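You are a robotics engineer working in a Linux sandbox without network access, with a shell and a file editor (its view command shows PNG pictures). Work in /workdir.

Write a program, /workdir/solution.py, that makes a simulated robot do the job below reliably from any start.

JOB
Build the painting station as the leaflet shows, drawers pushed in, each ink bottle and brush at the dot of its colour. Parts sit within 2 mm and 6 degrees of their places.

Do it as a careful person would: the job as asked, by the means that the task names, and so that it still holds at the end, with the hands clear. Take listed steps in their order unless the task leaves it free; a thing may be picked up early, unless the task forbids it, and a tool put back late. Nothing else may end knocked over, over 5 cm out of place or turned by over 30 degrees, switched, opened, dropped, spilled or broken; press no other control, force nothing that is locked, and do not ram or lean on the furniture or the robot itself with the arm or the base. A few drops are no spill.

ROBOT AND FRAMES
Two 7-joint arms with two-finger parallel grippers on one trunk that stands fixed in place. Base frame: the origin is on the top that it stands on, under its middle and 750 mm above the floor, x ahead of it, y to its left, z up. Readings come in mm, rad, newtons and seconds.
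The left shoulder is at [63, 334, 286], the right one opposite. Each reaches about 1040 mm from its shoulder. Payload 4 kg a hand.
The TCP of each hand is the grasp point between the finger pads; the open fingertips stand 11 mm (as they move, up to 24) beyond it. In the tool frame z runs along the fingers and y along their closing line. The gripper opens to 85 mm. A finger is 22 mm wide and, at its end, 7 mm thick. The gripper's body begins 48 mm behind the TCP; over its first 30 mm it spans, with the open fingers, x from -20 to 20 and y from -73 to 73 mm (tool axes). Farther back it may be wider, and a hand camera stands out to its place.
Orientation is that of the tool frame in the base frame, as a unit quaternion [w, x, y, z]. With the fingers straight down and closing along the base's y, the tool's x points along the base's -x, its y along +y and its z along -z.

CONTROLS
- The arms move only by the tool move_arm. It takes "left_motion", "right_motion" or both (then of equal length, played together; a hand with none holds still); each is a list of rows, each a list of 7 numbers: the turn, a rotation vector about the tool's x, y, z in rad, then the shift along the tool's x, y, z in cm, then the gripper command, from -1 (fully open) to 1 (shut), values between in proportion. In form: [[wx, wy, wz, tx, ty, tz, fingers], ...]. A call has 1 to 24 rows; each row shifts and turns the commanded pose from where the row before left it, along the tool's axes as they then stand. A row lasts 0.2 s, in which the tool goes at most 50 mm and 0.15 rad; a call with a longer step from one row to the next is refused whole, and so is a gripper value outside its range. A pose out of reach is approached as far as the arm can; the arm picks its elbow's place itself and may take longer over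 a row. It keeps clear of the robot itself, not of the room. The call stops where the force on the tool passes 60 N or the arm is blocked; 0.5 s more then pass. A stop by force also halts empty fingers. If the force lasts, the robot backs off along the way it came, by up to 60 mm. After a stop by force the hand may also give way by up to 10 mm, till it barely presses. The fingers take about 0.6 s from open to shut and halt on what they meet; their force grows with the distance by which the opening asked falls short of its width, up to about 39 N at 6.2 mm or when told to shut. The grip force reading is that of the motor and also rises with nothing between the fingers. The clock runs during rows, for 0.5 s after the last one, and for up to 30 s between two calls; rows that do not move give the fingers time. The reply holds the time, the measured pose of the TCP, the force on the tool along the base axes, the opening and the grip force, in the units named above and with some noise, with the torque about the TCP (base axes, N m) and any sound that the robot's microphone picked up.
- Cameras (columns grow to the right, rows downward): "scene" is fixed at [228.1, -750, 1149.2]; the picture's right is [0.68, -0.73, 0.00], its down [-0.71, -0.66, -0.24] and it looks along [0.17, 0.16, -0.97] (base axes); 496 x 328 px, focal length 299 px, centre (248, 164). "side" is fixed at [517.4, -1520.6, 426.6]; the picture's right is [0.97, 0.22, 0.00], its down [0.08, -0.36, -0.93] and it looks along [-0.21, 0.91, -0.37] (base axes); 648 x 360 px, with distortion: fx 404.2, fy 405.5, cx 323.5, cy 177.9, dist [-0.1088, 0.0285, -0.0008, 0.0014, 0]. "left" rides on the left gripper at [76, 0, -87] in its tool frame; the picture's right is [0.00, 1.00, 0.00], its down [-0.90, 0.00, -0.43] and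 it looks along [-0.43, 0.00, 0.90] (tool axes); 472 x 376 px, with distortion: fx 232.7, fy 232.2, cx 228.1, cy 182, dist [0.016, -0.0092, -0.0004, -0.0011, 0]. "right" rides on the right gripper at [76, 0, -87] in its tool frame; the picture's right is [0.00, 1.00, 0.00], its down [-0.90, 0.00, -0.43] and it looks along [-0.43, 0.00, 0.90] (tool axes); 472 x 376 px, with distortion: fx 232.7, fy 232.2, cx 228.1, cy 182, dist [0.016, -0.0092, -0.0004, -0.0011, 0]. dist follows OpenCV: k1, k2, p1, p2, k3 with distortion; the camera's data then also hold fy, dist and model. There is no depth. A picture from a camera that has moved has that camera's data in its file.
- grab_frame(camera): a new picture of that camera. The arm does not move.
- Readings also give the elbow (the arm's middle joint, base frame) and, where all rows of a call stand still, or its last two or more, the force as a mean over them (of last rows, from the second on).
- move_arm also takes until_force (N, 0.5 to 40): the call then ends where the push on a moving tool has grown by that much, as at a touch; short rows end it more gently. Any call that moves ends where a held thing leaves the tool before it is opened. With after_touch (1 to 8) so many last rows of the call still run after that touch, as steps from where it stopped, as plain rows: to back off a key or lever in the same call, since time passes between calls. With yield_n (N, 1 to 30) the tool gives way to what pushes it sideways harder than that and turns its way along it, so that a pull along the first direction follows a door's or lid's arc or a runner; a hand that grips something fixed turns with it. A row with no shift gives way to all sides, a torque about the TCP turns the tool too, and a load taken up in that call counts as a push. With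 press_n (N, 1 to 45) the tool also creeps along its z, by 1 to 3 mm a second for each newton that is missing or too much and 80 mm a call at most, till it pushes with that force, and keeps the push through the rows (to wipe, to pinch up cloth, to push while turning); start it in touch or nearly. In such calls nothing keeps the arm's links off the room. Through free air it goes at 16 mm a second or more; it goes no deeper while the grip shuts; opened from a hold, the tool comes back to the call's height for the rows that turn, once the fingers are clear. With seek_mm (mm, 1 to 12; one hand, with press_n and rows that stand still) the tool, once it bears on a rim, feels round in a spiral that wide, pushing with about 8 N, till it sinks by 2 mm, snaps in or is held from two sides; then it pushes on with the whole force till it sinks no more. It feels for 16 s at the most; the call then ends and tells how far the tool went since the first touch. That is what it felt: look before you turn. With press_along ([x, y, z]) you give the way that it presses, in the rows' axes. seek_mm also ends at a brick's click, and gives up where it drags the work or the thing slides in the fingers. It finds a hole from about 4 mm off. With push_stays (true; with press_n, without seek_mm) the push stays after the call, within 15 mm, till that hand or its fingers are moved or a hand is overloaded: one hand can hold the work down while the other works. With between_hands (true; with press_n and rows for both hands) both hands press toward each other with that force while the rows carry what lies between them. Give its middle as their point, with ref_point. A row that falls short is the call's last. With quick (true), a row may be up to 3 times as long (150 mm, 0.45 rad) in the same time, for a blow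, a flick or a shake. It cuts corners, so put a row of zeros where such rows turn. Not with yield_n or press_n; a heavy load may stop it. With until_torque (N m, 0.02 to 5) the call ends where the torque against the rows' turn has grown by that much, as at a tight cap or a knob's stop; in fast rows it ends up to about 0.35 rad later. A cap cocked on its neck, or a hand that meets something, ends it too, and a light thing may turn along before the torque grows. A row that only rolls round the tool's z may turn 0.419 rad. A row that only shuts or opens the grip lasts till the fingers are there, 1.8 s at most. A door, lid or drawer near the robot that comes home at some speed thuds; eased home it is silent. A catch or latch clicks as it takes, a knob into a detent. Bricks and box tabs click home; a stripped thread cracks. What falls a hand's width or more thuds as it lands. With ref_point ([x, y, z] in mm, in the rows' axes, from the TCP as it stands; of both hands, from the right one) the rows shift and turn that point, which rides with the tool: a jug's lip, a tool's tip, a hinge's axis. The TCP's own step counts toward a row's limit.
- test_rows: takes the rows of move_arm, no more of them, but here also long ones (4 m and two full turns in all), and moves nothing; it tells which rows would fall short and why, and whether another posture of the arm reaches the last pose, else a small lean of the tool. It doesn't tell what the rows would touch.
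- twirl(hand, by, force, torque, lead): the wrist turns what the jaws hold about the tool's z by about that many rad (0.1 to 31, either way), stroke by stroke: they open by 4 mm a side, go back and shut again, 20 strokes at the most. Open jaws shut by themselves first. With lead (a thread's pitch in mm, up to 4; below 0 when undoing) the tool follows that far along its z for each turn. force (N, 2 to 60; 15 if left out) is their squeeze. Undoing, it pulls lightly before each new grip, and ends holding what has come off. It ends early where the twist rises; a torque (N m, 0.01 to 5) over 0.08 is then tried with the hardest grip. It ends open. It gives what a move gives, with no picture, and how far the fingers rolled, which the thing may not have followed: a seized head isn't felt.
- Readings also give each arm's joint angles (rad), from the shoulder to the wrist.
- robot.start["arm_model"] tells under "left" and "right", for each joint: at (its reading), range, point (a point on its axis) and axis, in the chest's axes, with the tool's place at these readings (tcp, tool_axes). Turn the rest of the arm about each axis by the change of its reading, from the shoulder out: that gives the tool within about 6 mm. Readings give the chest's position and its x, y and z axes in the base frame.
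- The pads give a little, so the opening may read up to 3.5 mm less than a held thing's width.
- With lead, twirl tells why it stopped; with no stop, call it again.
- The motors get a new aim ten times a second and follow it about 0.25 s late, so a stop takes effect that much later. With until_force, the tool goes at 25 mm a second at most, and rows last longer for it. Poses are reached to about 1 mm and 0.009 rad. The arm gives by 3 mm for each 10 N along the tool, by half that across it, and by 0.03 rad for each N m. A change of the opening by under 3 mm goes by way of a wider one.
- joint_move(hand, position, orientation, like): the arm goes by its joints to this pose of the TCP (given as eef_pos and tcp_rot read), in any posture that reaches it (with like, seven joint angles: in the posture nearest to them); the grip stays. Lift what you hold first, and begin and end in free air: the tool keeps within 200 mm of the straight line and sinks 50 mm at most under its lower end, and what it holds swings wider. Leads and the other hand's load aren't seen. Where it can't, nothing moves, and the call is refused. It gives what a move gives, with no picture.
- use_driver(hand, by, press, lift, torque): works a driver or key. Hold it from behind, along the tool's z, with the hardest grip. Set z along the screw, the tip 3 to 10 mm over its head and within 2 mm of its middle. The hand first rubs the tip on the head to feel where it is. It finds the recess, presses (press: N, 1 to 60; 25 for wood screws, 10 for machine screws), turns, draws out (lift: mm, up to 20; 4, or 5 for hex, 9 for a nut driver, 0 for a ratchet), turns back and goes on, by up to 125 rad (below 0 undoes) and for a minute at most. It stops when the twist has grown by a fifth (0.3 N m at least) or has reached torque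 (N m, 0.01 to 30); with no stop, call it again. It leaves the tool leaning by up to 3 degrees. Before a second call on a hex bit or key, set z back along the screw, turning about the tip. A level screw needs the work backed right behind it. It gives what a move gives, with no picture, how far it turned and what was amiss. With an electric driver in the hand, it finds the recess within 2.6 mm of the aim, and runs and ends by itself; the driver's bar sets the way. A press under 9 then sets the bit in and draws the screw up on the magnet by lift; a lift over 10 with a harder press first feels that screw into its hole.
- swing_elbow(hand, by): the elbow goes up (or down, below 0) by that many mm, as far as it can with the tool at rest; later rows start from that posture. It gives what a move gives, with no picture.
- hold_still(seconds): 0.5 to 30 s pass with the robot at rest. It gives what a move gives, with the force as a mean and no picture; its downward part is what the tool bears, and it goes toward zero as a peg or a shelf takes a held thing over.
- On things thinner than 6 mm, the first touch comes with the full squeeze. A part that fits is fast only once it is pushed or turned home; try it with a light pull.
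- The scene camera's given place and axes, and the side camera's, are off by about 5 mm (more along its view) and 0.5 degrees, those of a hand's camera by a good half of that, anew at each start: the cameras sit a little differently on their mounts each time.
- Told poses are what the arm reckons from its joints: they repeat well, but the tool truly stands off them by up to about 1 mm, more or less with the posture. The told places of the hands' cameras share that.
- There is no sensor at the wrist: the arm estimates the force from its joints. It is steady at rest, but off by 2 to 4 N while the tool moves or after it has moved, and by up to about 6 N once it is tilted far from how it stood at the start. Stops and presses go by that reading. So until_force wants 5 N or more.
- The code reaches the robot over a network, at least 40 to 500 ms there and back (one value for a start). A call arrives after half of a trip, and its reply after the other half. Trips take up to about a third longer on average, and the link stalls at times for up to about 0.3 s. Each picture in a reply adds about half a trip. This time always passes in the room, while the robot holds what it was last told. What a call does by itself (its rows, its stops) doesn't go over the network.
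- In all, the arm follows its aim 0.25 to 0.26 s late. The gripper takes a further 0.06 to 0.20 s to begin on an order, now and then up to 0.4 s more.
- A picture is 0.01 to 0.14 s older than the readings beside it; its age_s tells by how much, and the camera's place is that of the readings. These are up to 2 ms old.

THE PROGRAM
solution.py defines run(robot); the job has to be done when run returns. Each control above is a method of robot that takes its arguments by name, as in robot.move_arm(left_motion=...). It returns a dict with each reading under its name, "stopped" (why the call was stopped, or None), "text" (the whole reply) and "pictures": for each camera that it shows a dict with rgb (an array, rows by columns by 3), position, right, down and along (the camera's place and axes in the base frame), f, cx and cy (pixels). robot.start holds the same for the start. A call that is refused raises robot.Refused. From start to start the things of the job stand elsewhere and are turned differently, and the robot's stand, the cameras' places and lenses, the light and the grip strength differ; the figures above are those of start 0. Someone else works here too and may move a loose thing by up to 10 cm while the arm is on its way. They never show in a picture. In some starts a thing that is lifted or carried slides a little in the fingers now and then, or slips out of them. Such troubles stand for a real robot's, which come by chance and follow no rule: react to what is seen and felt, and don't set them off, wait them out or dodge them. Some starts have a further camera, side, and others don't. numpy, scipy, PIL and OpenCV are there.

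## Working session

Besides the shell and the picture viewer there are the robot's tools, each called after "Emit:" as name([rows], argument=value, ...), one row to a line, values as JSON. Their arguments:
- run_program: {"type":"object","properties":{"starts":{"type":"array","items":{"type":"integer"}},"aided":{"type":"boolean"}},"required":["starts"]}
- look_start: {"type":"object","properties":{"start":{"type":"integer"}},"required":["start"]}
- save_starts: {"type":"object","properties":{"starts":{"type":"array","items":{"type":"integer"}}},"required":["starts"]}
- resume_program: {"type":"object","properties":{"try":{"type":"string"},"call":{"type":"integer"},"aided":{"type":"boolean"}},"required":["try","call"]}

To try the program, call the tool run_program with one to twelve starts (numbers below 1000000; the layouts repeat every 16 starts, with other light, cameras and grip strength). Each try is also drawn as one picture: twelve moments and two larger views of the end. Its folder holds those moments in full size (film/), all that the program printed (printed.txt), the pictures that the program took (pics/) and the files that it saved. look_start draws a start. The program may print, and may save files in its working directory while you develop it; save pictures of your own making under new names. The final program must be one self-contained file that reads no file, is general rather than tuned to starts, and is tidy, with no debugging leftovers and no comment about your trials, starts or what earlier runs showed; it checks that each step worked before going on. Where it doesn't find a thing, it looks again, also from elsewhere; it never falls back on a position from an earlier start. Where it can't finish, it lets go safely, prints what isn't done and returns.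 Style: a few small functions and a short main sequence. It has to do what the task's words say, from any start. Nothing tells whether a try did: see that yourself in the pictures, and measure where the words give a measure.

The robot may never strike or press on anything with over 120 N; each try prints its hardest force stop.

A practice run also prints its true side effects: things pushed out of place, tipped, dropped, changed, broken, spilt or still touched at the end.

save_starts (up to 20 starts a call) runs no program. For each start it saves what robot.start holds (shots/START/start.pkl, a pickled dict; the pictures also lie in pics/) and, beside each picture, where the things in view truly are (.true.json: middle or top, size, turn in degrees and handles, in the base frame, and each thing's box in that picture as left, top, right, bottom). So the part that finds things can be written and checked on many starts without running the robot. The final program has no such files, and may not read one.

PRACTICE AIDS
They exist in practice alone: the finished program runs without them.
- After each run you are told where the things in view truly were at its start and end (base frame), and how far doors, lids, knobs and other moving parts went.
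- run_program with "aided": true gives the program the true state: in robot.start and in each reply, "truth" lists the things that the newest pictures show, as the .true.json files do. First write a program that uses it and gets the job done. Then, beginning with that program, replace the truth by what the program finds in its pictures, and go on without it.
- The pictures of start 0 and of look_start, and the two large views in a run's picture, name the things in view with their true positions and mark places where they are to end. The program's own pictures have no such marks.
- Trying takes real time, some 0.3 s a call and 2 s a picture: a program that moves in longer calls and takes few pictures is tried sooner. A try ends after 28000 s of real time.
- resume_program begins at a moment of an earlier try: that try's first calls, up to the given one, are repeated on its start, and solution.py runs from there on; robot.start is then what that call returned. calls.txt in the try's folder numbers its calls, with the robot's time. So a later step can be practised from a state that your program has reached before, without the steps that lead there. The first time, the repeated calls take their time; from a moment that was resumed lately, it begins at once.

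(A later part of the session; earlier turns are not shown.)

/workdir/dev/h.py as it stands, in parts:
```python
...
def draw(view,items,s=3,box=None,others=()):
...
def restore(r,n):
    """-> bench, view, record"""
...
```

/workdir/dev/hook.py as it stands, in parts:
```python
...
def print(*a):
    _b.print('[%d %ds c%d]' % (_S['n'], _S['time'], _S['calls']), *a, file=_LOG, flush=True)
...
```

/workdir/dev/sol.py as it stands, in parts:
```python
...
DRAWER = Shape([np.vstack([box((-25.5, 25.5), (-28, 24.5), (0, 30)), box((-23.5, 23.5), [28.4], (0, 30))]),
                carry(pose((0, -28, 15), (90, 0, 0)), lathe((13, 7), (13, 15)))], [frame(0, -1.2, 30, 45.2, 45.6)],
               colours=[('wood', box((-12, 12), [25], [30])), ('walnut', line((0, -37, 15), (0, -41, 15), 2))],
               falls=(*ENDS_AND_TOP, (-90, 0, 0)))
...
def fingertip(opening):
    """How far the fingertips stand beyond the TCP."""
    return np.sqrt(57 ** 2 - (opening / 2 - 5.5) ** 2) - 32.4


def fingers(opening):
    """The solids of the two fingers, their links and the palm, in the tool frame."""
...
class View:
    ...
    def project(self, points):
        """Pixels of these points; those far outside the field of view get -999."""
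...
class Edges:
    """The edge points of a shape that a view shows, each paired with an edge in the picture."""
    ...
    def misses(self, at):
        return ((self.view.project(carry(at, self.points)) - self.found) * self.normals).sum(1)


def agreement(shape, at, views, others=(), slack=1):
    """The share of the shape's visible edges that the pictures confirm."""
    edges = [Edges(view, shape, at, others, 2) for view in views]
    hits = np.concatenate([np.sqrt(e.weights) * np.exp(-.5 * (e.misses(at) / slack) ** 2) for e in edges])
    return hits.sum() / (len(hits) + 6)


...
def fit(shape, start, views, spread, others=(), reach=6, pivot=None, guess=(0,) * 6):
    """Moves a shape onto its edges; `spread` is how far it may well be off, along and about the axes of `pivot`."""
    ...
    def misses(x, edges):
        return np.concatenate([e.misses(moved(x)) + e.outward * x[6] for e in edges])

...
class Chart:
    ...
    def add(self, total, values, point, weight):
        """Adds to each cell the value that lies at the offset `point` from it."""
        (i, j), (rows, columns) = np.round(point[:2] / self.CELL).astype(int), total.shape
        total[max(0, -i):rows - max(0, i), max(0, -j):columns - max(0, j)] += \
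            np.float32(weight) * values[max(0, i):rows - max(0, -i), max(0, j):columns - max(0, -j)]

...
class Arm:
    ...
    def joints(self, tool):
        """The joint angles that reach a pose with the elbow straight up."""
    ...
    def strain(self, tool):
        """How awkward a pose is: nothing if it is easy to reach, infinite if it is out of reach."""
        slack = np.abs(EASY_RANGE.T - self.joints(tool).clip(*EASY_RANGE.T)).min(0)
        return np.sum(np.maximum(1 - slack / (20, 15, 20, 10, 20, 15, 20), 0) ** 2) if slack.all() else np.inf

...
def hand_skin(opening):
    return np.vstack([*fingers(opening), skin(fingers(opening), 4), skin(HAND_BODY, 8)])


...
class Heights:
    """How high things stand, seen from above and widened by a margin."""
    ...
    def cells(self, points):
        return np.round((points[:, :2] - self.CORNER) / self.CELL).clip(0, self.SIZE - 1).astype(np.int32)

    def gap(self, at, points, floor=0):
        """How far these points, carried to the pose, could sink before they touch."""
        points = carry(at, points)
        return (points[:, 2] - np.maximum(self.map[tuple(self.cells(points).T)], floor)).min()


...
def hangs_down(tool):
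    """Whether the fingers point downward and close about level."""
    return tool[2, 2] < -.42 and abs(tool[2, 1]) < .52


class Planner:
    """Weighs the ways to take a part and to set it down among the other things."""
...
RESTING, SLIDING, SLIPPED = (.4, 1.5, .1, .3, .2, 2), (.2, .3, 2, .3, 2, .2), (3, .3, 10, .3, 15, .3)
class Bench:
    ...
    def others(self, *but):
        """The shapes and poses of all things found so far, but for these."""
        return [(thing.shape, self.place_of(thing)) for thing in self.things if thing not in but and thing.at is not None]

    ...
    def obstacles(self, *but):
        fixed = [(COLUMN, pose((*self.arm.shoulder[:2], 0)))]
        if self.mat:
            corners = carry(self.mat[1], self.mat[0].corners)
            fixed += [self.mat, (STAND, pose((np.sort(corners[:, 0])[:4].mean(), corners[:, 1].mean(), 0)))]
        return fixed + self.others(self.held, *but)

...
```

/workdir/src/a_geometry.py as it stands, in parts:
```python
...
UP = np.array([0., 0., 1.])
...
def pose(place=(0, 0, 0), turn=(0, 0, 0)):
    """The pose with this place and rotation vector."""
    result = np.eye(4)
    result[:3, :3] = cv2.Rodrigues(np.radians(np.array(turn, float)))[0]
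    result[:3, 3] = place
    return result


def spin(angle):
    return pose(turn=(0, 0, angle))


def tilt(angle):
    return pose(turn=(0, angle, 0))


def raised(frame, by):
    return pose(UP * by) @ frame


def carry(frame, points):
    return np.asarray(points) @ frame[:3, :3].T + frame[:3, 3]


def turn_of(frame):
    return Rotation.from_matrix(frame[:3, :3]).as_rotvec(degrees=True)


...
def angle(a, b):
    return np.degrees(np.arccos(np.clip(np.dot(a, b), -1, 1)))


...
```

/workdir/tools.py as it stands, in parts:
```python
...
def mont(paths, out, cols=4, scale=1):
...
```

View /workdir/v/a.png

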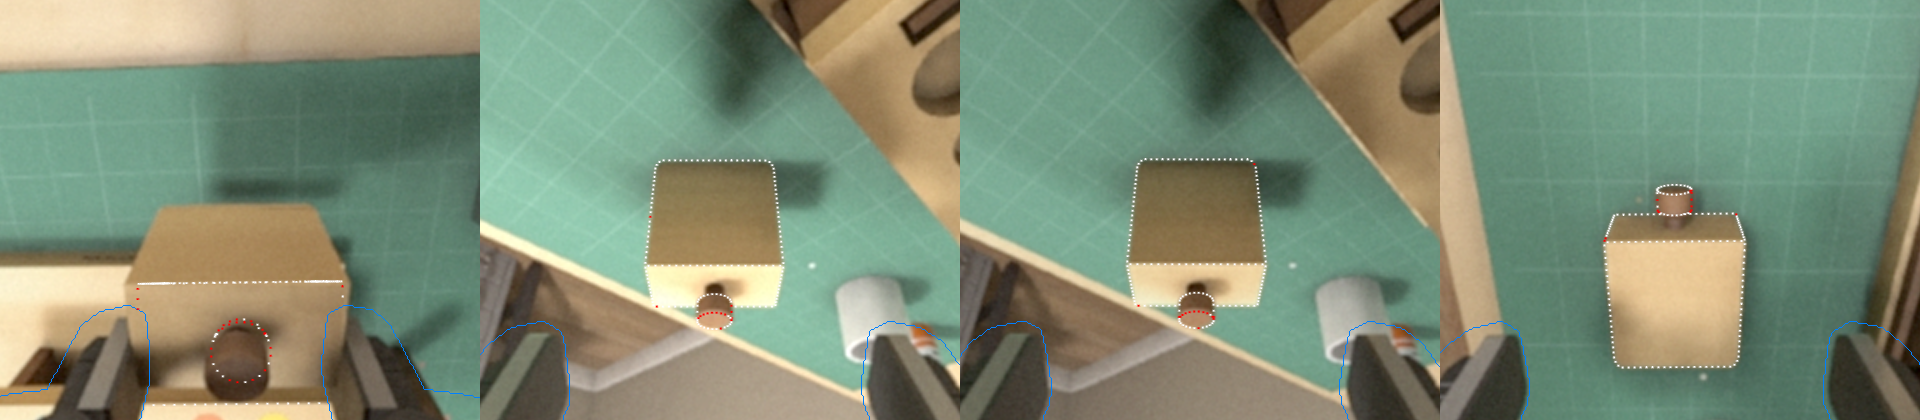

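```bash
cd /workdir/dev; cat > t31.py <<'E'
from h import *
b,v,d=restore('018_start42',41); tool=v.tool; o=b.others(b.held)
across = spin(np.degrees(np.arctan2(-tool[0, 1], tool[1, 1])))
pivot = pose(carry(tool, UP * (fingertip(b.held_width) - 8))) @ across
R=[]
for sw in range(48,105,8):
  for x in (-10,0,10):
    for z in (-12,-6,0,6,12):
        at=fit(DRAWER,tool@b.hold,[v],SLIPPED,o,8,pivot,(x,0,z,0,sw,0)); m=inv(pivot)@at@inv(tool@b.hold)@pivot
        e=Edges(v,DRAWER,at,o,2); hit=np.sqrt(e.weights)*np.exp(-.5*e.misses(at)**2); px=v.project(carry(at,e.points))
        R.append((agreement(DRAWER,at,[v],o),hit.sum(),len(hit),turn_of(m)[1],m[0,3],m[2,3],sw,x,z,at))
R.sort(key=lambda r:-r[0]); seen=set(); ims=[]
for r in R:
    k=round(r[3]/4)
    if k not in seen: seen.add(k); print(np.array(r[:-1]).round(2)); ims.append(draw(v,[(DRAWER,r[-1])],2)[100:620,220:700].copy())
mont(ims[:4],'/workdir/v/a.png',4)
b,v,d=restore('018_start47',141); p=b.parts[14]; pl=Planner(b.arm,p,b.obstacles(p))
im=cv2.cvtColor(np.clip(pl.tight.map*2.5,0,255).astype(np.uint8),8)
cv2.polylines(im,[cv2.convexHull(pl.tight.cells(carry(p.at,p.shape.corners))[:,::-1].copy())],1,(0,0,255))
cv2.imwrite('/workdir/v/b.png',cv2.resize(im[120:320,280:520],None,fx=2,fy=2))
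E
python t31.py
```

```text
[  0.78 115.52 142.    89.84  -7.55  -4.44  96.   -10.    -6.  ]
[  0.78 117.09 145.    62.4   -0.03  -3.51  64.     0.    -6.  ]
[ 0.72 60.29 78.   59.83  0.33 -3.45 48.    0.    0.  ]
[  0.69  50.05  67.    57.99   0.84  -3.65  64.   -10.     6.  ]
[  0.55  46.88  79.    50.65   1.37  -2.43  56.   -10.     6.  ]
[  0.52  76.51 142.    82.49  -9.58   3.86  80.   -10.    12.  ]
[  0.51  75.52 142.    81.31  -8.86   3.29  80.     0.    -6.  ]
[  0.51  74.17 140.    92.58  -6.6    0.13 104.     0.   -12.  ]
[  0.5   72.2  138.    94.38  -6.22   0.29  96.   -10.     6.  ]
[  0.47  85.22 176.    43.98 -10.28   7.31  56.     0.   -12.  ]
[  0.45  69.95 148.   101.46  -4.83 -18.23  96.   -10.   -12.  ]
[  0.43  64.17 142.    66.78  -3.91  11.04  72.     0.     6.  ]
[  0.42  74.98 174.    48.07 -10.2    3.88  48.     0.   -12.  ]
[  0.4   47.81 114.    75.29  -0.39  17.96  80.    10.     6.  ]
[  0.38  48.07 119.   110.27  -0.58   9.01 104.    10.     0.  ]
[  0.37  46.21 119.   107.58  -2.76  12.18 104.     0.    12.  ]
[  0.35  45.73 123.    70.92  -2.11  14.63  72.     0.    12.  ]
[  0.35  41.09 110.   102.32  -2.37  22.3  104.    10.    12.  ]
```

View /workdir/v/a.png

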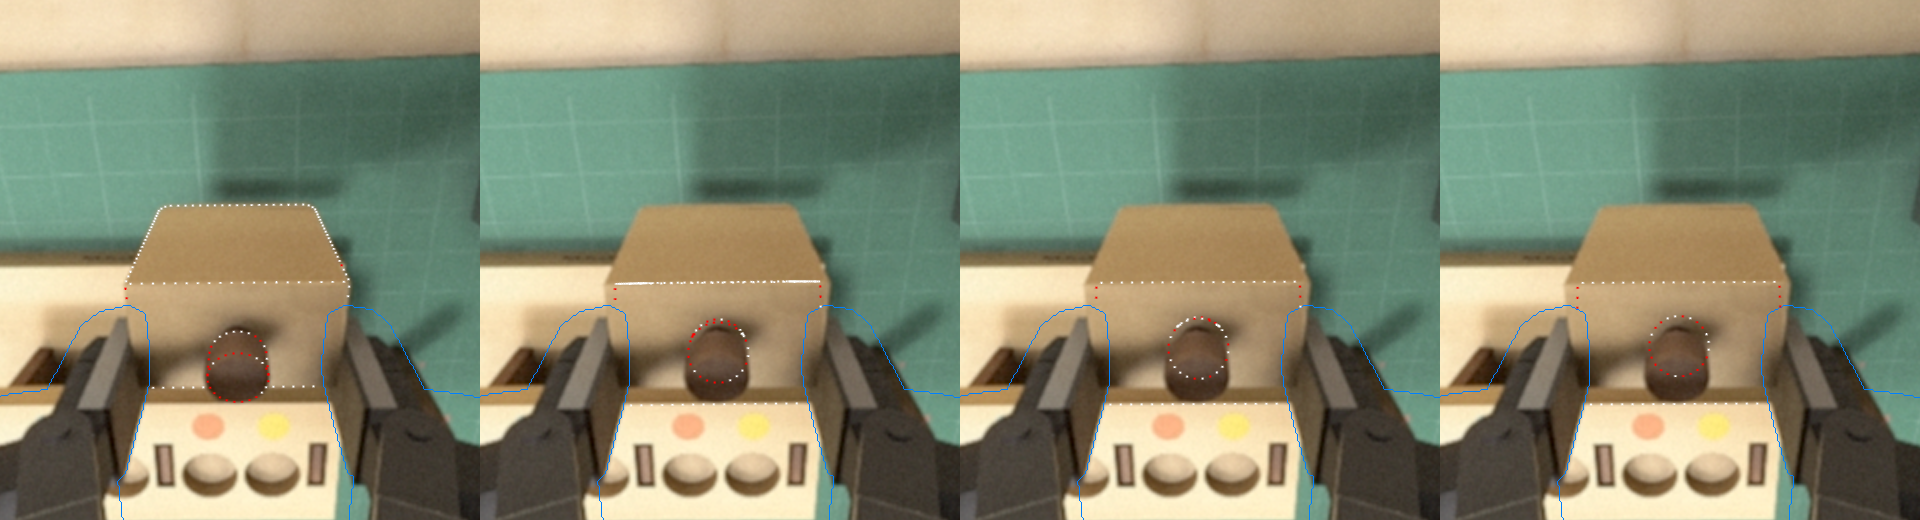

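View /workdir/v/b.png

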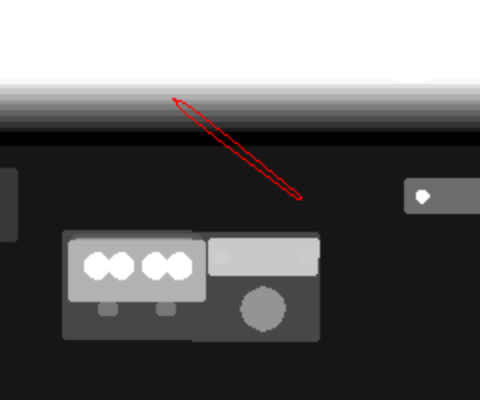

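```bash
cd /workdir/dev; cat > t31.py <<'E'
from h import *
b,v,d=restore('018_start47',141); p=b.parts[14]; pl=Planner(b.arm,p,b.obstacles(p)); at=p.at; at=at@spin(np.degrees(np.arctan2(at[2,1],at[2,0])))
own=Heights([(p.shape,raised(at,4))],2)
for w,dep,aim in p.grips:
  for lean in range(-180,180,15):
    for turn in (spin(0),spin(180)):
        tool=at@turn@aim@tilt(lean)@pose(UP*(dep-fingertip(w)))
        if not hangs_down(tool): continue
        pads=np.vstack(fingers(w)[0:3:2]); tool=raised(tool,max(0,1.8-pl.tight.gap(tool,pads))); bite=(at@aim)[2,3]-carry(tool,pads)[:,2].min()
        print(aim[2,3],lean,'tilt %.0f bite %.1f own %.1f gap %.1f'%(angle(tool[:3,2],-UP),bite,own.gap(tool,hand_skin(w+14)),pl.tight.gap(tool,hand_skin(w+14))),b.arm.joints(tool).round(),'%.1f %.1f'%(b.arm.strain(tool),b.arm.strain(raised(tool,100))))
E
python t31.py; cat t20.py
```

```text
94.0 -150 tilt 60 bite -6.4 own -5.8 gap -29.3 [  7.  59.   0. 133.  52.  52. -11.] 0.0 0.1
94.0 -135 tilt 45 bite -3.8 own 16.4 gap -8.0 [ -1.  48.   0. 142.  62.  40. -12.] 0.8 0.5
94.0 -120 tilt 30 bite -8.4 own 21.0 gap -6.9 [-15.  35.   0. 148.  72.  29.  -6.] inf 0.8
94.0 -105 tilt 15 bite -7.9 own 20.5 gap -10.9 [-35.  27.   0. 150.  77.  15.  10.] inf 0.7
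94.0 -90 tilt 0 bite -13.4 own 26.0 gap -9.2 [-57.  24.   0. 147.   0.   9. 109.] inf 0.3
94.0 -75 tilt 15 bite -13.6 own 26.2 gap -15.3 [-75.  28.   0. 141. -31.  24. 156.] 1.2 0.0
94.0 -60 tilt 30 bite -4.2 own 16.8 gap -60.9 [-86.  37.   0. 132. -33.  38. 169.] inf 0.6
94.0 -45 tilt 45 bite -5.1 own 17.7 gap -114.9 [-93.  47.   0. 123. -30.  53. 173.] inf inf
94.0 -30 tilt 60 bite -10.9 own 23.4 gap -185.6 [-97.  58.   0. 113. -28.  68. 175.] inf inf
94.0 30 tilt 60 bite -10.9 own -1.2 gap -185.6 [-97.  58.   0. 113. -28.  68.  -5.] 0.0 0.0
94.0 45 tilt 45 bite -5.1 own 17.7 gap -148.3 [-93.  47.   0. 123. -30.  53.  -7.] 0.0 0.0
94.0 60 tilt 30 bite -4.2 own 16.8 gap -105.3 [-86.  37.   0. 132. -33.  38. -11.] 0.0 0.0
94.0 75 tilt 15 bite -13.6 own 26.2 gap -43.5 [-75.  28.   0. 141. -31.  24. -24.] 0.6 0.0
94.0 90 tilt 0 bite -13.4 own 26.0 gap -8.0 [-57.  24.   0. 147.   0.   9. -71.] inf 0.3
94.0 105 tilt 15 bite -7.9 own 20.5 gap -10.3 [ -35.   27.    0.  150.   77.   15. -170.] inf 0.7
94.0 120 tilt 30 bite -8.4 own 21.0 gap -6.4 [-15.  35.   0. 148.  72.  29. 174.] inf 0.9
94.0 135 tilt 45 bite -3.8 own 16.4 gap -8.0 [ -1.  48.   0. 142.  62.  40. 168.] inf inf
94.0 150 tilt 60 bite -6.4 own 18.9 gap -22.1 [  7.  59.   0. 133.  52.  52. 169.] inf inf
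55.0 -150 tilt 60 bite 1.6 own -13.8 gap -40.8 [ 12.  60.   0. 128.  44.  54.  -6.] 0.0 0.0
55.0 -135 tilt 45 bite 1.6 own 11.0 gap -24.3 [  5.  48.   0. 137.  51.  42.  -6.] 0.2 0.1
55.0 -120 tilt 30 bite 1.6 own 11.0 gap -4.7 [ -6.  38.   0. 145.  62.  29.  -4.] inf 0.5
55.0 -105 tilt 15 bite 1.6 own 11.0 gap 2.0 [-24.  30.   0. 149.  74.  15.   2.] inf 0.8
55.0 -90 tilt 0 bite 1.6 own 11.0 gap 2.0 [-47.  28.   0. 150.   0.   3.  99.] inf 0.7
55.0 -75 tilt 15 bite 1.6 own 11.0 gap 2.0 [-67.  30.   0. 145. -48.  18. 166.] inf 0.2
55.0 -60 tilt 30 bite 1.6 own 11.0 gap -23.1 [-81.  38.   0. 137. -42.  33. 174.] inf 0.5
55.0 -45 tilt 45 bite 1.6 own 11.0 gap -83.1 [-89.  48.   0. 128. -36.  48. 177.] inf inf
55.0 -30 tilt 60 bite 1.6 own 10.9 gap -175.6 [-94.  59.   0. 118. -33.  62. 178.] inf inf
55.0 30 tilt 60 bite 1.6 own -13.7 gap -175.6 [-94.  59.   0. 118. -33.  62.  -2.] 0.0 0.0
55.0 45 tilt 45 bite 1.6 own 11.0 gap -111.2 [-89.  48.   0. 128. -36.  48.  -3.] 0.0 0.0
55.0 60 tilt 30 bite 1.6 own 11.0 gap -66.5 [-81.  38.   0. 137. -42.  33.  -6.] 0.2 0.0
55.0 75 tilt 15 bite 1.6 own 11.0 gap -17.8 [-67.  30.   0. 145. -48.  18. -14.] inf 0.2
55.0 90 tilt 0 bite 1.6 own 11.0 gap 2.0 [-47.  28.   0. 150.   0.   3. -81.] inf 0.7
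55.0 105 tilt 15 bite 1.6 own 11.0 gap 2.0 [ -24.   30.    0.  149.   74.   15. -178.] inf 0.8
55.0 120 tilt 30 bite 1.6 own 11.0 gap -4.7 [ -6.  38.   0. 145.  62.  29. 176.] inf 0.8
55.0 135 tilt 45 bite 1.6 own 11.0 gap -24.3 [  5.  48.   0. 137.  51.  42. 174.] inf inf
55.0 150 tilt 60 bite 1.6 own 10.9 gap -40.8 [ 12.  60.   0. 128.  44.  54. 174.] inf inf
# dropped poses offline
from h import *
rng=np.random.default_rng(int(sys.argv[1]))
for k in map(int,sys.argv[2:]):
    a=Arm(_R) if False else Arm(type('R',(),dict(start=pickle.load(open('/workdir/shots/0/start.pkl','rb'))))); W=pickle.load(open(f'world{k}.pkl','rb')); m=W['mat']
    mat=(holder_shape(m[0][0]*2,m[0][1]*2,9,9),m[1])
    P=leaflet(); T=[Thing('base',BASE),Thing('rack',RACK),Thing('block',BLOCK)]+P
    for t,at in zip(T,W['at']): t.at=at
    out=[]
    for i,p in enumerate(P):
      if i in (1,3,5,7,8,9,12,15):
        for r in range(1,len(p.shape.rests)):
          if r>1 and rng.random()<.5: continue
          t0=time.time(); others=[mat]+[(t.shape,t.at) for t in T if t is not p]; H=Heights(a,others,16)
          for _ in range(2000):
            at=pose((rng.uniform(170,470),rng.uniform(-900,-280),0))@spin(rng.uniform(0,360))@rest_on(p.shape,p.shape.rests[r],9)
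            if H.gap(at,p.shape.points)>-.1: break
          p.at=at; seq=''
          for n in range(5):
            pl=Planner(a,p,others)
            goals=[[T[0].at@p.goal@pose((0,-y,0)) for y in ys] for ys in (((34,61),(41,61),(48,61)) if p.shape is DRAWER else ((0,),))]
            G=pl.grasps(p.at)
            try: mv=pl.move(G,goals)
            except Trouble: pass
            if mv.target is None: seq+=f' FAIL({len(G)} {carry(p.at,p.shape.middle).round()})'; break
            g,tg=mv.tool,mv.target; pt=tg@inv(mv.hold); fin=[i for i,x in enumerate(goals) if np.allclose(tg[:3,3],x[0][:3,3])]
            seq+=f" {angle(g[:3,2],-UP):.0f}/{angle(pt[:3,2],-UP):.0f}"; p.at=tg
            if fin: break
          out.append(f"{p.name.split()[-1][:3]}{r}{seq} ({time.time()-t0:.0f}s)")
      p.at=T[0].at@p.goal
    print(k,'; '.join(out),flush=True)
```

```bash
cd /workdir && wc -l src/*.py && cat src/a_*.py src/b_*.py
```

```text
  156 src/a_geometry.py
  118 src/b_parts.py
  156 src/c_vision.py
  228 src/d_find.py
  120 src/e_arm.py
  161 src/f_plan.py
  406 src/g_job.py
 1345 total
"""Builds the painting station with the right arm and its hand camera.

Lengths are in mm and angles in degrees; a pose is a 4 x 4 matrix in the robot's base frame.
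The station's own axes run along it (x), to its back (y) and up (z).
"""
import collections
import contextlib
import functools
import itertools

import cv2
import numpy as np
from numpy.linalg import inv, norm
from scipy.spatial import ConvexHull
from scipy.spatial.transform import Rotation

UP = np.array([0., 0., 1.])


class Trouble(Exception):
    """A step did not work."""


# ---------------------------------------------------------------- geometry

def pose(place=(0, 0, 0), turn=(0, 0, 0)):
    """The pose with this place and rotation vector."""
    result = np.eye(4)
    result[:3, :3] = cv2.Rodrigues(np.radians(np.array(turn, float)))[0]
    result[:3, 3] = place
    return result


def spin(angle):
    return pose(turn=(0, 0, angle))


def tilt(angle):
    return pose(turn=(0, angle, 0))


def raised(frame, by):
    return pose(UP * by) @ frame


def carry(frame, points):
    return np.asarray(points) @ frame[:3, :3].T + frame[:3, 3]


def turn_of(frame):
    return Rotation.from_matrix(frame[:3, :3]).as_rotvec(degrees=True)


def unit(vectors):
    return vectors / np.maximum(norm(vectors, axis=-1, keepdims=True), 1e-9)


def angle(a, b):
    return np.degrees(np.arccos(np.clip(np.dot(a, b), -1, 1)))


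def tip_over(a, b):
    """The shortest rotation that takes the direction a to b."""
    return pose(turn=unit(np.cross(a, b)) * angle(a, b))


def box(xs, ys, zs):
    return np.array(list(itertools.product(xs, ys, zs)), float)


def slabs(*levels):
    """Corners of a solid from its (length, width, height) cross-sections."""
    return np.vstack([box((-x / 2, x / 2), (-y / 2, y / 2), [z]) for x, y, z in levels])


def ring(x, y, z, diameter):
    around = np.radians(np.arange(0, 360, 15))
    return np.c_[np.cos(around), np.sin(around), 0 * around] * diameter * .502 + (x, y, z)


def lathe(*levels):
    """Corners of a round solid from its (diameter, height) cross-sections."""
    return np.vstack([ring(0, 0, z, diameter) for diameter, z in levels])


def frame(x, y, z, length, width):
    return slabs((length, width, z))[[0, 1, 3, 2]] + (x, y, 0)


def line(a, b, spacing):
    count = max(1, round(norm(np.subtract(b, a)) / spacing))
    return np.linspace(a, b, 2 * count + 1)[1::2]


class Shape:
    """Convex solids with loops marked on top, underneath or round them, and spots of known colour.

    `floor` is the height at which things rest on or in it; `falls` are the turns, other than upright, in which it rests.
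    """

    def __init__(self, solids, top=(), under=(), bands=(), colours=(), spacing=2.5, round=False, floor=None,
                 falls=((0, 90, 0),)):
        self.solids, self.round, self.floor = solids, round, floor
        self.rests = [pose(turn=turn) for turn in ((0, 0, 0), *falls)]
        self.corners = np.vstack(solids)
        self.middle = (self.corners.min(0) + self.corners.max(0)) / 2
        self.radius = norm(self.corners - self.middle, axis=1).max()
        self.flips = [pose(self.middle, turn) @ pose(-self.middle) for turn in np.eye(3) * 180]
        self.colours = [(colour, np.array(spot, float)) for colour, spots in colours for spot in spots]
        hulls = [ConvexHull(solid) for solid in solids]
        self.planes = [np.unique(hull.equations.round(4), axis=0) for hull in hulls]
        edges = [edge for hull in hulls for edge in self.edges_of(hull)]
        for loops, face in ((top, UP), (under, -UP), (bands, None)):
            for a, b in (pair for loop in loops for pair in zip(loop, np.roll(loop, 1, 0))):
                normal = unit((a + b) * (1, 1, 0)) if face is None else face
                edges.append((a, b, normal, normal))
        rows = np.array([(point, unit(b - a), left, right)
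                         for a, b, left, right in edges for point in line(a, b, spacing)])
        joined = sum((rows[:, 0] @ p[:, :3].T + p[:, 3]).max(1) < .05 for p in self.planes) > 1
        self.points, self.tangents, self.left, self.right = rows[~joined].transpose(1, 0, 2)
        bend = (self.left * self.right).sum(1)
        self.crisp = (bend < .35) | (bend > .99999)

    @staticmethod
    def edges_of(hull):
        normals = hull.equations[:, :3]
        for face, k in itertools.product(range(len(normals)), range(3)):
            other = hull.neighbors[face, k]
            if other > face and normals[face] @ normals[other] < .9999:
                yield (*hull.points[np.delete(hull.simplices[face], k)], normals[face], normals[other])

    def holds(self, points, margin):
        return np.any([(points @ p[:, :3].T + p[:, 3]).max(1) < margin for p in self.planes], 0)

    def hides(self, at, eye, points):
        """Which points this shape covers when it stands at the pose `at` and is seen from `eye`."""
        back = inv(at)
        start, rays = carry(back, eye), carry(back, points) - carry(back, eye)
        covered = np.zeros(len(points), bool)
        near = norm(np.cross(unit(rays), self.middle - start), axis=1) < self.radius
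        for planes in self.planes if near.any() else ():
            slope = rays[near] @ planes[:, :3].T
            cut = -(planes[:, :3] @ start + planes[:, 3] + .1) / np.where(slope == 0, 1e-9, slope)
            enter, leave = np.where(slope < 0, cut, 0).max(1), np.where(slope < 0, 1, cut).min(1)
            covered[near] |= enter < np.minimum(leave, 1)
        return covered

    def outline(self, at, eye):
        """Indices of the edge points that show from `eye`, and which of them lie on the silhouette."""
        sight = carry(inv(at), eye) - self.points
        left, right = (self.left * sight).sum(1) > 0, (self.right * sight).sum(1) > 0
        shown = np.flatnonzero((left != right) | (left & self.crisp))
        shown = shown[~self.hides(at, eye, carry(at, self.points[shown]))]
        return shown, (left != right)[shown]


# ---------------------------------------------------------------- the parts and the hand

INKS = {'yellow': -41, 'orange': -17, 'purple': 17, 'teal': 41}
BRUSHES = {'red': -16, 'blue': 16}
SLOTS = (-112, -54, 4)
POSTS = (30, 114)
ENDS_AND_TOP = (0, 90, 0), (0, -90, 0), (0, 180, 0)


def axis(low, high, spacing=8):
    return line((0, 0, low), (0, 0, high), spacing)


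def bottle_shape(ink):
    return Shape([lathe((19.5, 0), (20.8, 1.2), (20.8, 42.5), (19.6, 46.8)), lathe((19.6, 46.8), (18.2, 61), (12.5, 64.6)),
                  lathe((12.5, 64.6), (9.7, 70), (7.3, 71.3))], bands=[ring(0, 0, z, 20.8) for z in (18, 32.2)],
                 colours=[(ink, box((-5, 5), (-5, 5), (40, 49, 58)))], round=True)


def brush_shape(colour):
    return Shape([lathe((2.6, 0), (4.7, 3.2), (6.8, 35), (8.1, 75), (8.1, 92), (5.2, 143.1)),
                  lathe((5.2, 143.1), (6.6, 149.3), (.8, 162))], bands=[ring(0, 0, 119.1, 6.7), ring(0, 0, 143.1, 5.4)],
                 colours=[(colour, axis(36, 114))], round=True)


def holder_shape(length, width, height, floor):
    return Shape([slabs((length, width, 0), (length, width, height))], spacing=4, floor=floor, falls=(),
                 colours=[('grey', box(np.linspace(-.3, .3, 4) * length, (-.3 * width, .3 * width), [height]))])


BASE = Shape([slabs((252, 104, 0), (252, 104, 16)), box((-116, 8), (45.4, 49), (16, 23.6))],
             [frame(x, 16, 16, 6.7, 56.7) for x in SLOTS] + [ring(x, 30, 16, 14.7) for x in POSTS]
             + [ring(72 + x, 30, 16, 8.5) for x in BRUSHES.values()] + [ring(72, -22, 16, 39.4)],
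             colours=[('wood', box((-100, -50, 0, 35, 110), (-40, -20), [16]))], spacing=4, floor=16)
UPRIGHT = Shape([slabs((4.5, 54.5, 0), (6, 56, 1.5), (6, 56, 43)), slabs((6, 20, 43), (6, 20, 52.5), (3.5, 17.5, 54))],
                colours=[('walnut', box([0], (-20, -7, 7, 20), (16, 28, 40)))])
DECK = Shape([slabs((132, 56, 0), (132, 56, 12))],
             [frame(x, 0, 12, 6.8, 20.6) for x in (-58, 0, 58)]
             + [loop for x in INKS.values() for loop in (ring(x, 5, 12, 21.5), ring(x, -18, 12, 12))],
             [frame(x, 0, 0, 6.8, 20.6) for x in (-58, 0, 58)],
             colours=[(ink, [(x, -18, 12)]) for ink, x in INKS.items()] + [('wood', box((-56, 56), (-19, 19), [9]))],
             floor=12, falls=ENDS_AND_TOP)
DRAWER = Shape([np.vstack([box((-25.5, 25.5), (-28, 24.5), (0, 30)), box((-23.5, 23.5), [28.4], (0, 30))]),
                carry(pose((0, -28, 15), (90, 0, 0)), lathe((13, 7), (13, 15)))], [frame(0, -1.2, 30, 45.2, 45.6)],
               colours=[('wood', box((-12, 12), [25], [30])), ('walnut', line((0, -37, 15), (0, -41, 15), 2))],
               falls=(*ENDS_AND_TOP, (-90, 0, 0)))
POST = Shape([lathe((12.6, 0), (14, 1.3), (14, 56)), lathe((9, 56), (9, 65.1), (5.7, 68))],
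             colours=[('walnut', box((-3, 3), (-3, 3), (8, 22, 36, 50)))], round=True)
RAIL = Shape([slabs((104, 32, 0), (104, 32, 10))],
             [ring(x, 0, 10, 9.6) for x in (-42, -16, 16, 42)] + list(ring(x, y, 10, 8) for x in (-16, 16) for y in (-10.5, 10.5)),
             [ring(x, 0, 0, 9.6) for x in (-42, -16, 16, 42)],
             colours=[(colour, box([x], (-10.5, 10.5), [10])) for colour, x in BRUSHES.items()]
             + [('wood', box((-30, 30), (-8, 8), [8]))], falls=ENDS_AND_TOP)
POT = Shape([lathe((36.6, 0), (38, 1.6), (38, 40))], [ring(0, 0, 40, 34)],
            colours=[('grey', box((-9, 9), (-9, 9), (12, 32)))], round=True)
RACK = holder_shape(120, 68, 14, 4)
BLOCK = holder_shape(78, 30, 34, 2)
COLUMN = Shape([lathe((116, 0), (116, 380))], spacing=100)
# The room that the leaflet's stand may take up, sloping away from the near edge of the mat.
STAND = Shape([box((-26 - .55 * z, -20 - .55 * z), (-500, 500), (0, z + 10)) for z in range(0, 290, 10)], spacing=500)


def fingertip(opening):
    """How far the fingertips stand beyond the TCP."""
    return np.sqrt(57 ** 2 - (opening / 2 - 5.5) ** 2) - 32.4


def fingers(opening):
    """The solids of the two fingers, their links and the palm, in the tool frame."""
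    y, z = opening / 2, fingertip(opening)
    pad = np.vstack([box((-11, 11), (y, y + 7.5), [z]), box((-11, 11), (y, y + 12.5), (z - 6, z - 37))])
    link = np.vstack([box((-14, 14), (y + 1, y + 14), [z - 37]), box((-14, 14), [y + 32], [z - 44]),
                      box((-19, 19), (5, 68), [-80])])
    return [pad, link, pad * (1, -1, 1), link * (1, -1, 1), slabs((30, 44, -48), (30, 84, -85))]


HAND_BODY = [slabs((40, 140, -80), (76, 80, -102), (92, 92, -160), (92, 92, -340)),
             box((-57, -32), (-19, 19), (-84, -122)), box((62, 102), (-17, 17), (-84, -117))]


OPEN_TO_TAKE, OPEN_TO_LEAVE = 14, 8


def grips(width, depth, points, turns=(0,)):
    """Ways to take a part: its width, how deep in the jaws the pads' aim lies, and that aim as a pose in the part."""
    return [(width, depth, pose(point) @ spin(turn) @ tilt(180)) for point in points for turn in turns]


def round_grips(width, depth, height, length):
    """A round part is taken by its sides at this height or, where it lies, by its ends."""
    return [*grips(width, depth, [(0, 0, height)]), (length, 8, pose((0, 0, length / 2), (90, 0, 0)))]


class Thing:
    """Something on the table; a part also has a goal on the station, into which it sinks by so much."""

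    def __init__(self, name, shape, goal=(0, 0, 0), sink=0, grips=()):
        self.name, self.shape, self.goal, self.sink, self.grips = name, shape, pose(goal), sink, grips
        self.turns = [spin(turn) for turn in range(0, 360, 15 if shape.round else 180 if shape is UPRIGHT else 360)]
        self.rests = shape.rests['brush' in name:]
        self.at, self.fitted = None, False


def leaflet():
    """The parts in the order in which the leaflet fits them."""
    drawer_grips = grips(51, 11, [(0, -16, 21)], (90, -90)) + grips(71.4, 9, [(0, -7.3, 15)], (0, 180))
    return [*(Thing('upright', UPRIGHT, (x, 16, 4), 12, grips(56, 11, [(0, 0, 35)])) for x in SLOTS),
            Thing('deck', DECK, (-54, 16, 47), 11, grips(56, 7, [(0, 0, 8), (-25, 0, 8), (25, 0, 8)], (0, 180))),
            *(Thing('drawer', DRAWER, (x, 16.6, 16), 0, drawer_grips) for x in (-83, -25)),
            *(Thing('post', POST, (x, 30, 4), 12, round_grips(14, 14, 44, 68)) for x in POSTS),
            Thing('rail', RAIL, (72, 30, 60), 12, grips(32, 6, [(0, 0, 7), (-20, 0, 7), (20, 0, 7)], (0, 180))),
            Thing('water pot', POT, (72, -22, 10), 6, round_grips(38, 11, 29, 40)),
            *(Thing(f'{ink} bottle', bottle_shape(ink), (x - 54, 21, 51), 8, round_grips(20.4, 10, 32, 71))
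              for ink, x in INKS.items()),
            *(Thing(f'{colour} brush', brush_shape(colour), (72 + x, 30, 8), 62, grips(8, 12, [(0, 0, 94), (0, 0, 55)]))
              for colour, x in BRUSHES.items())]
```

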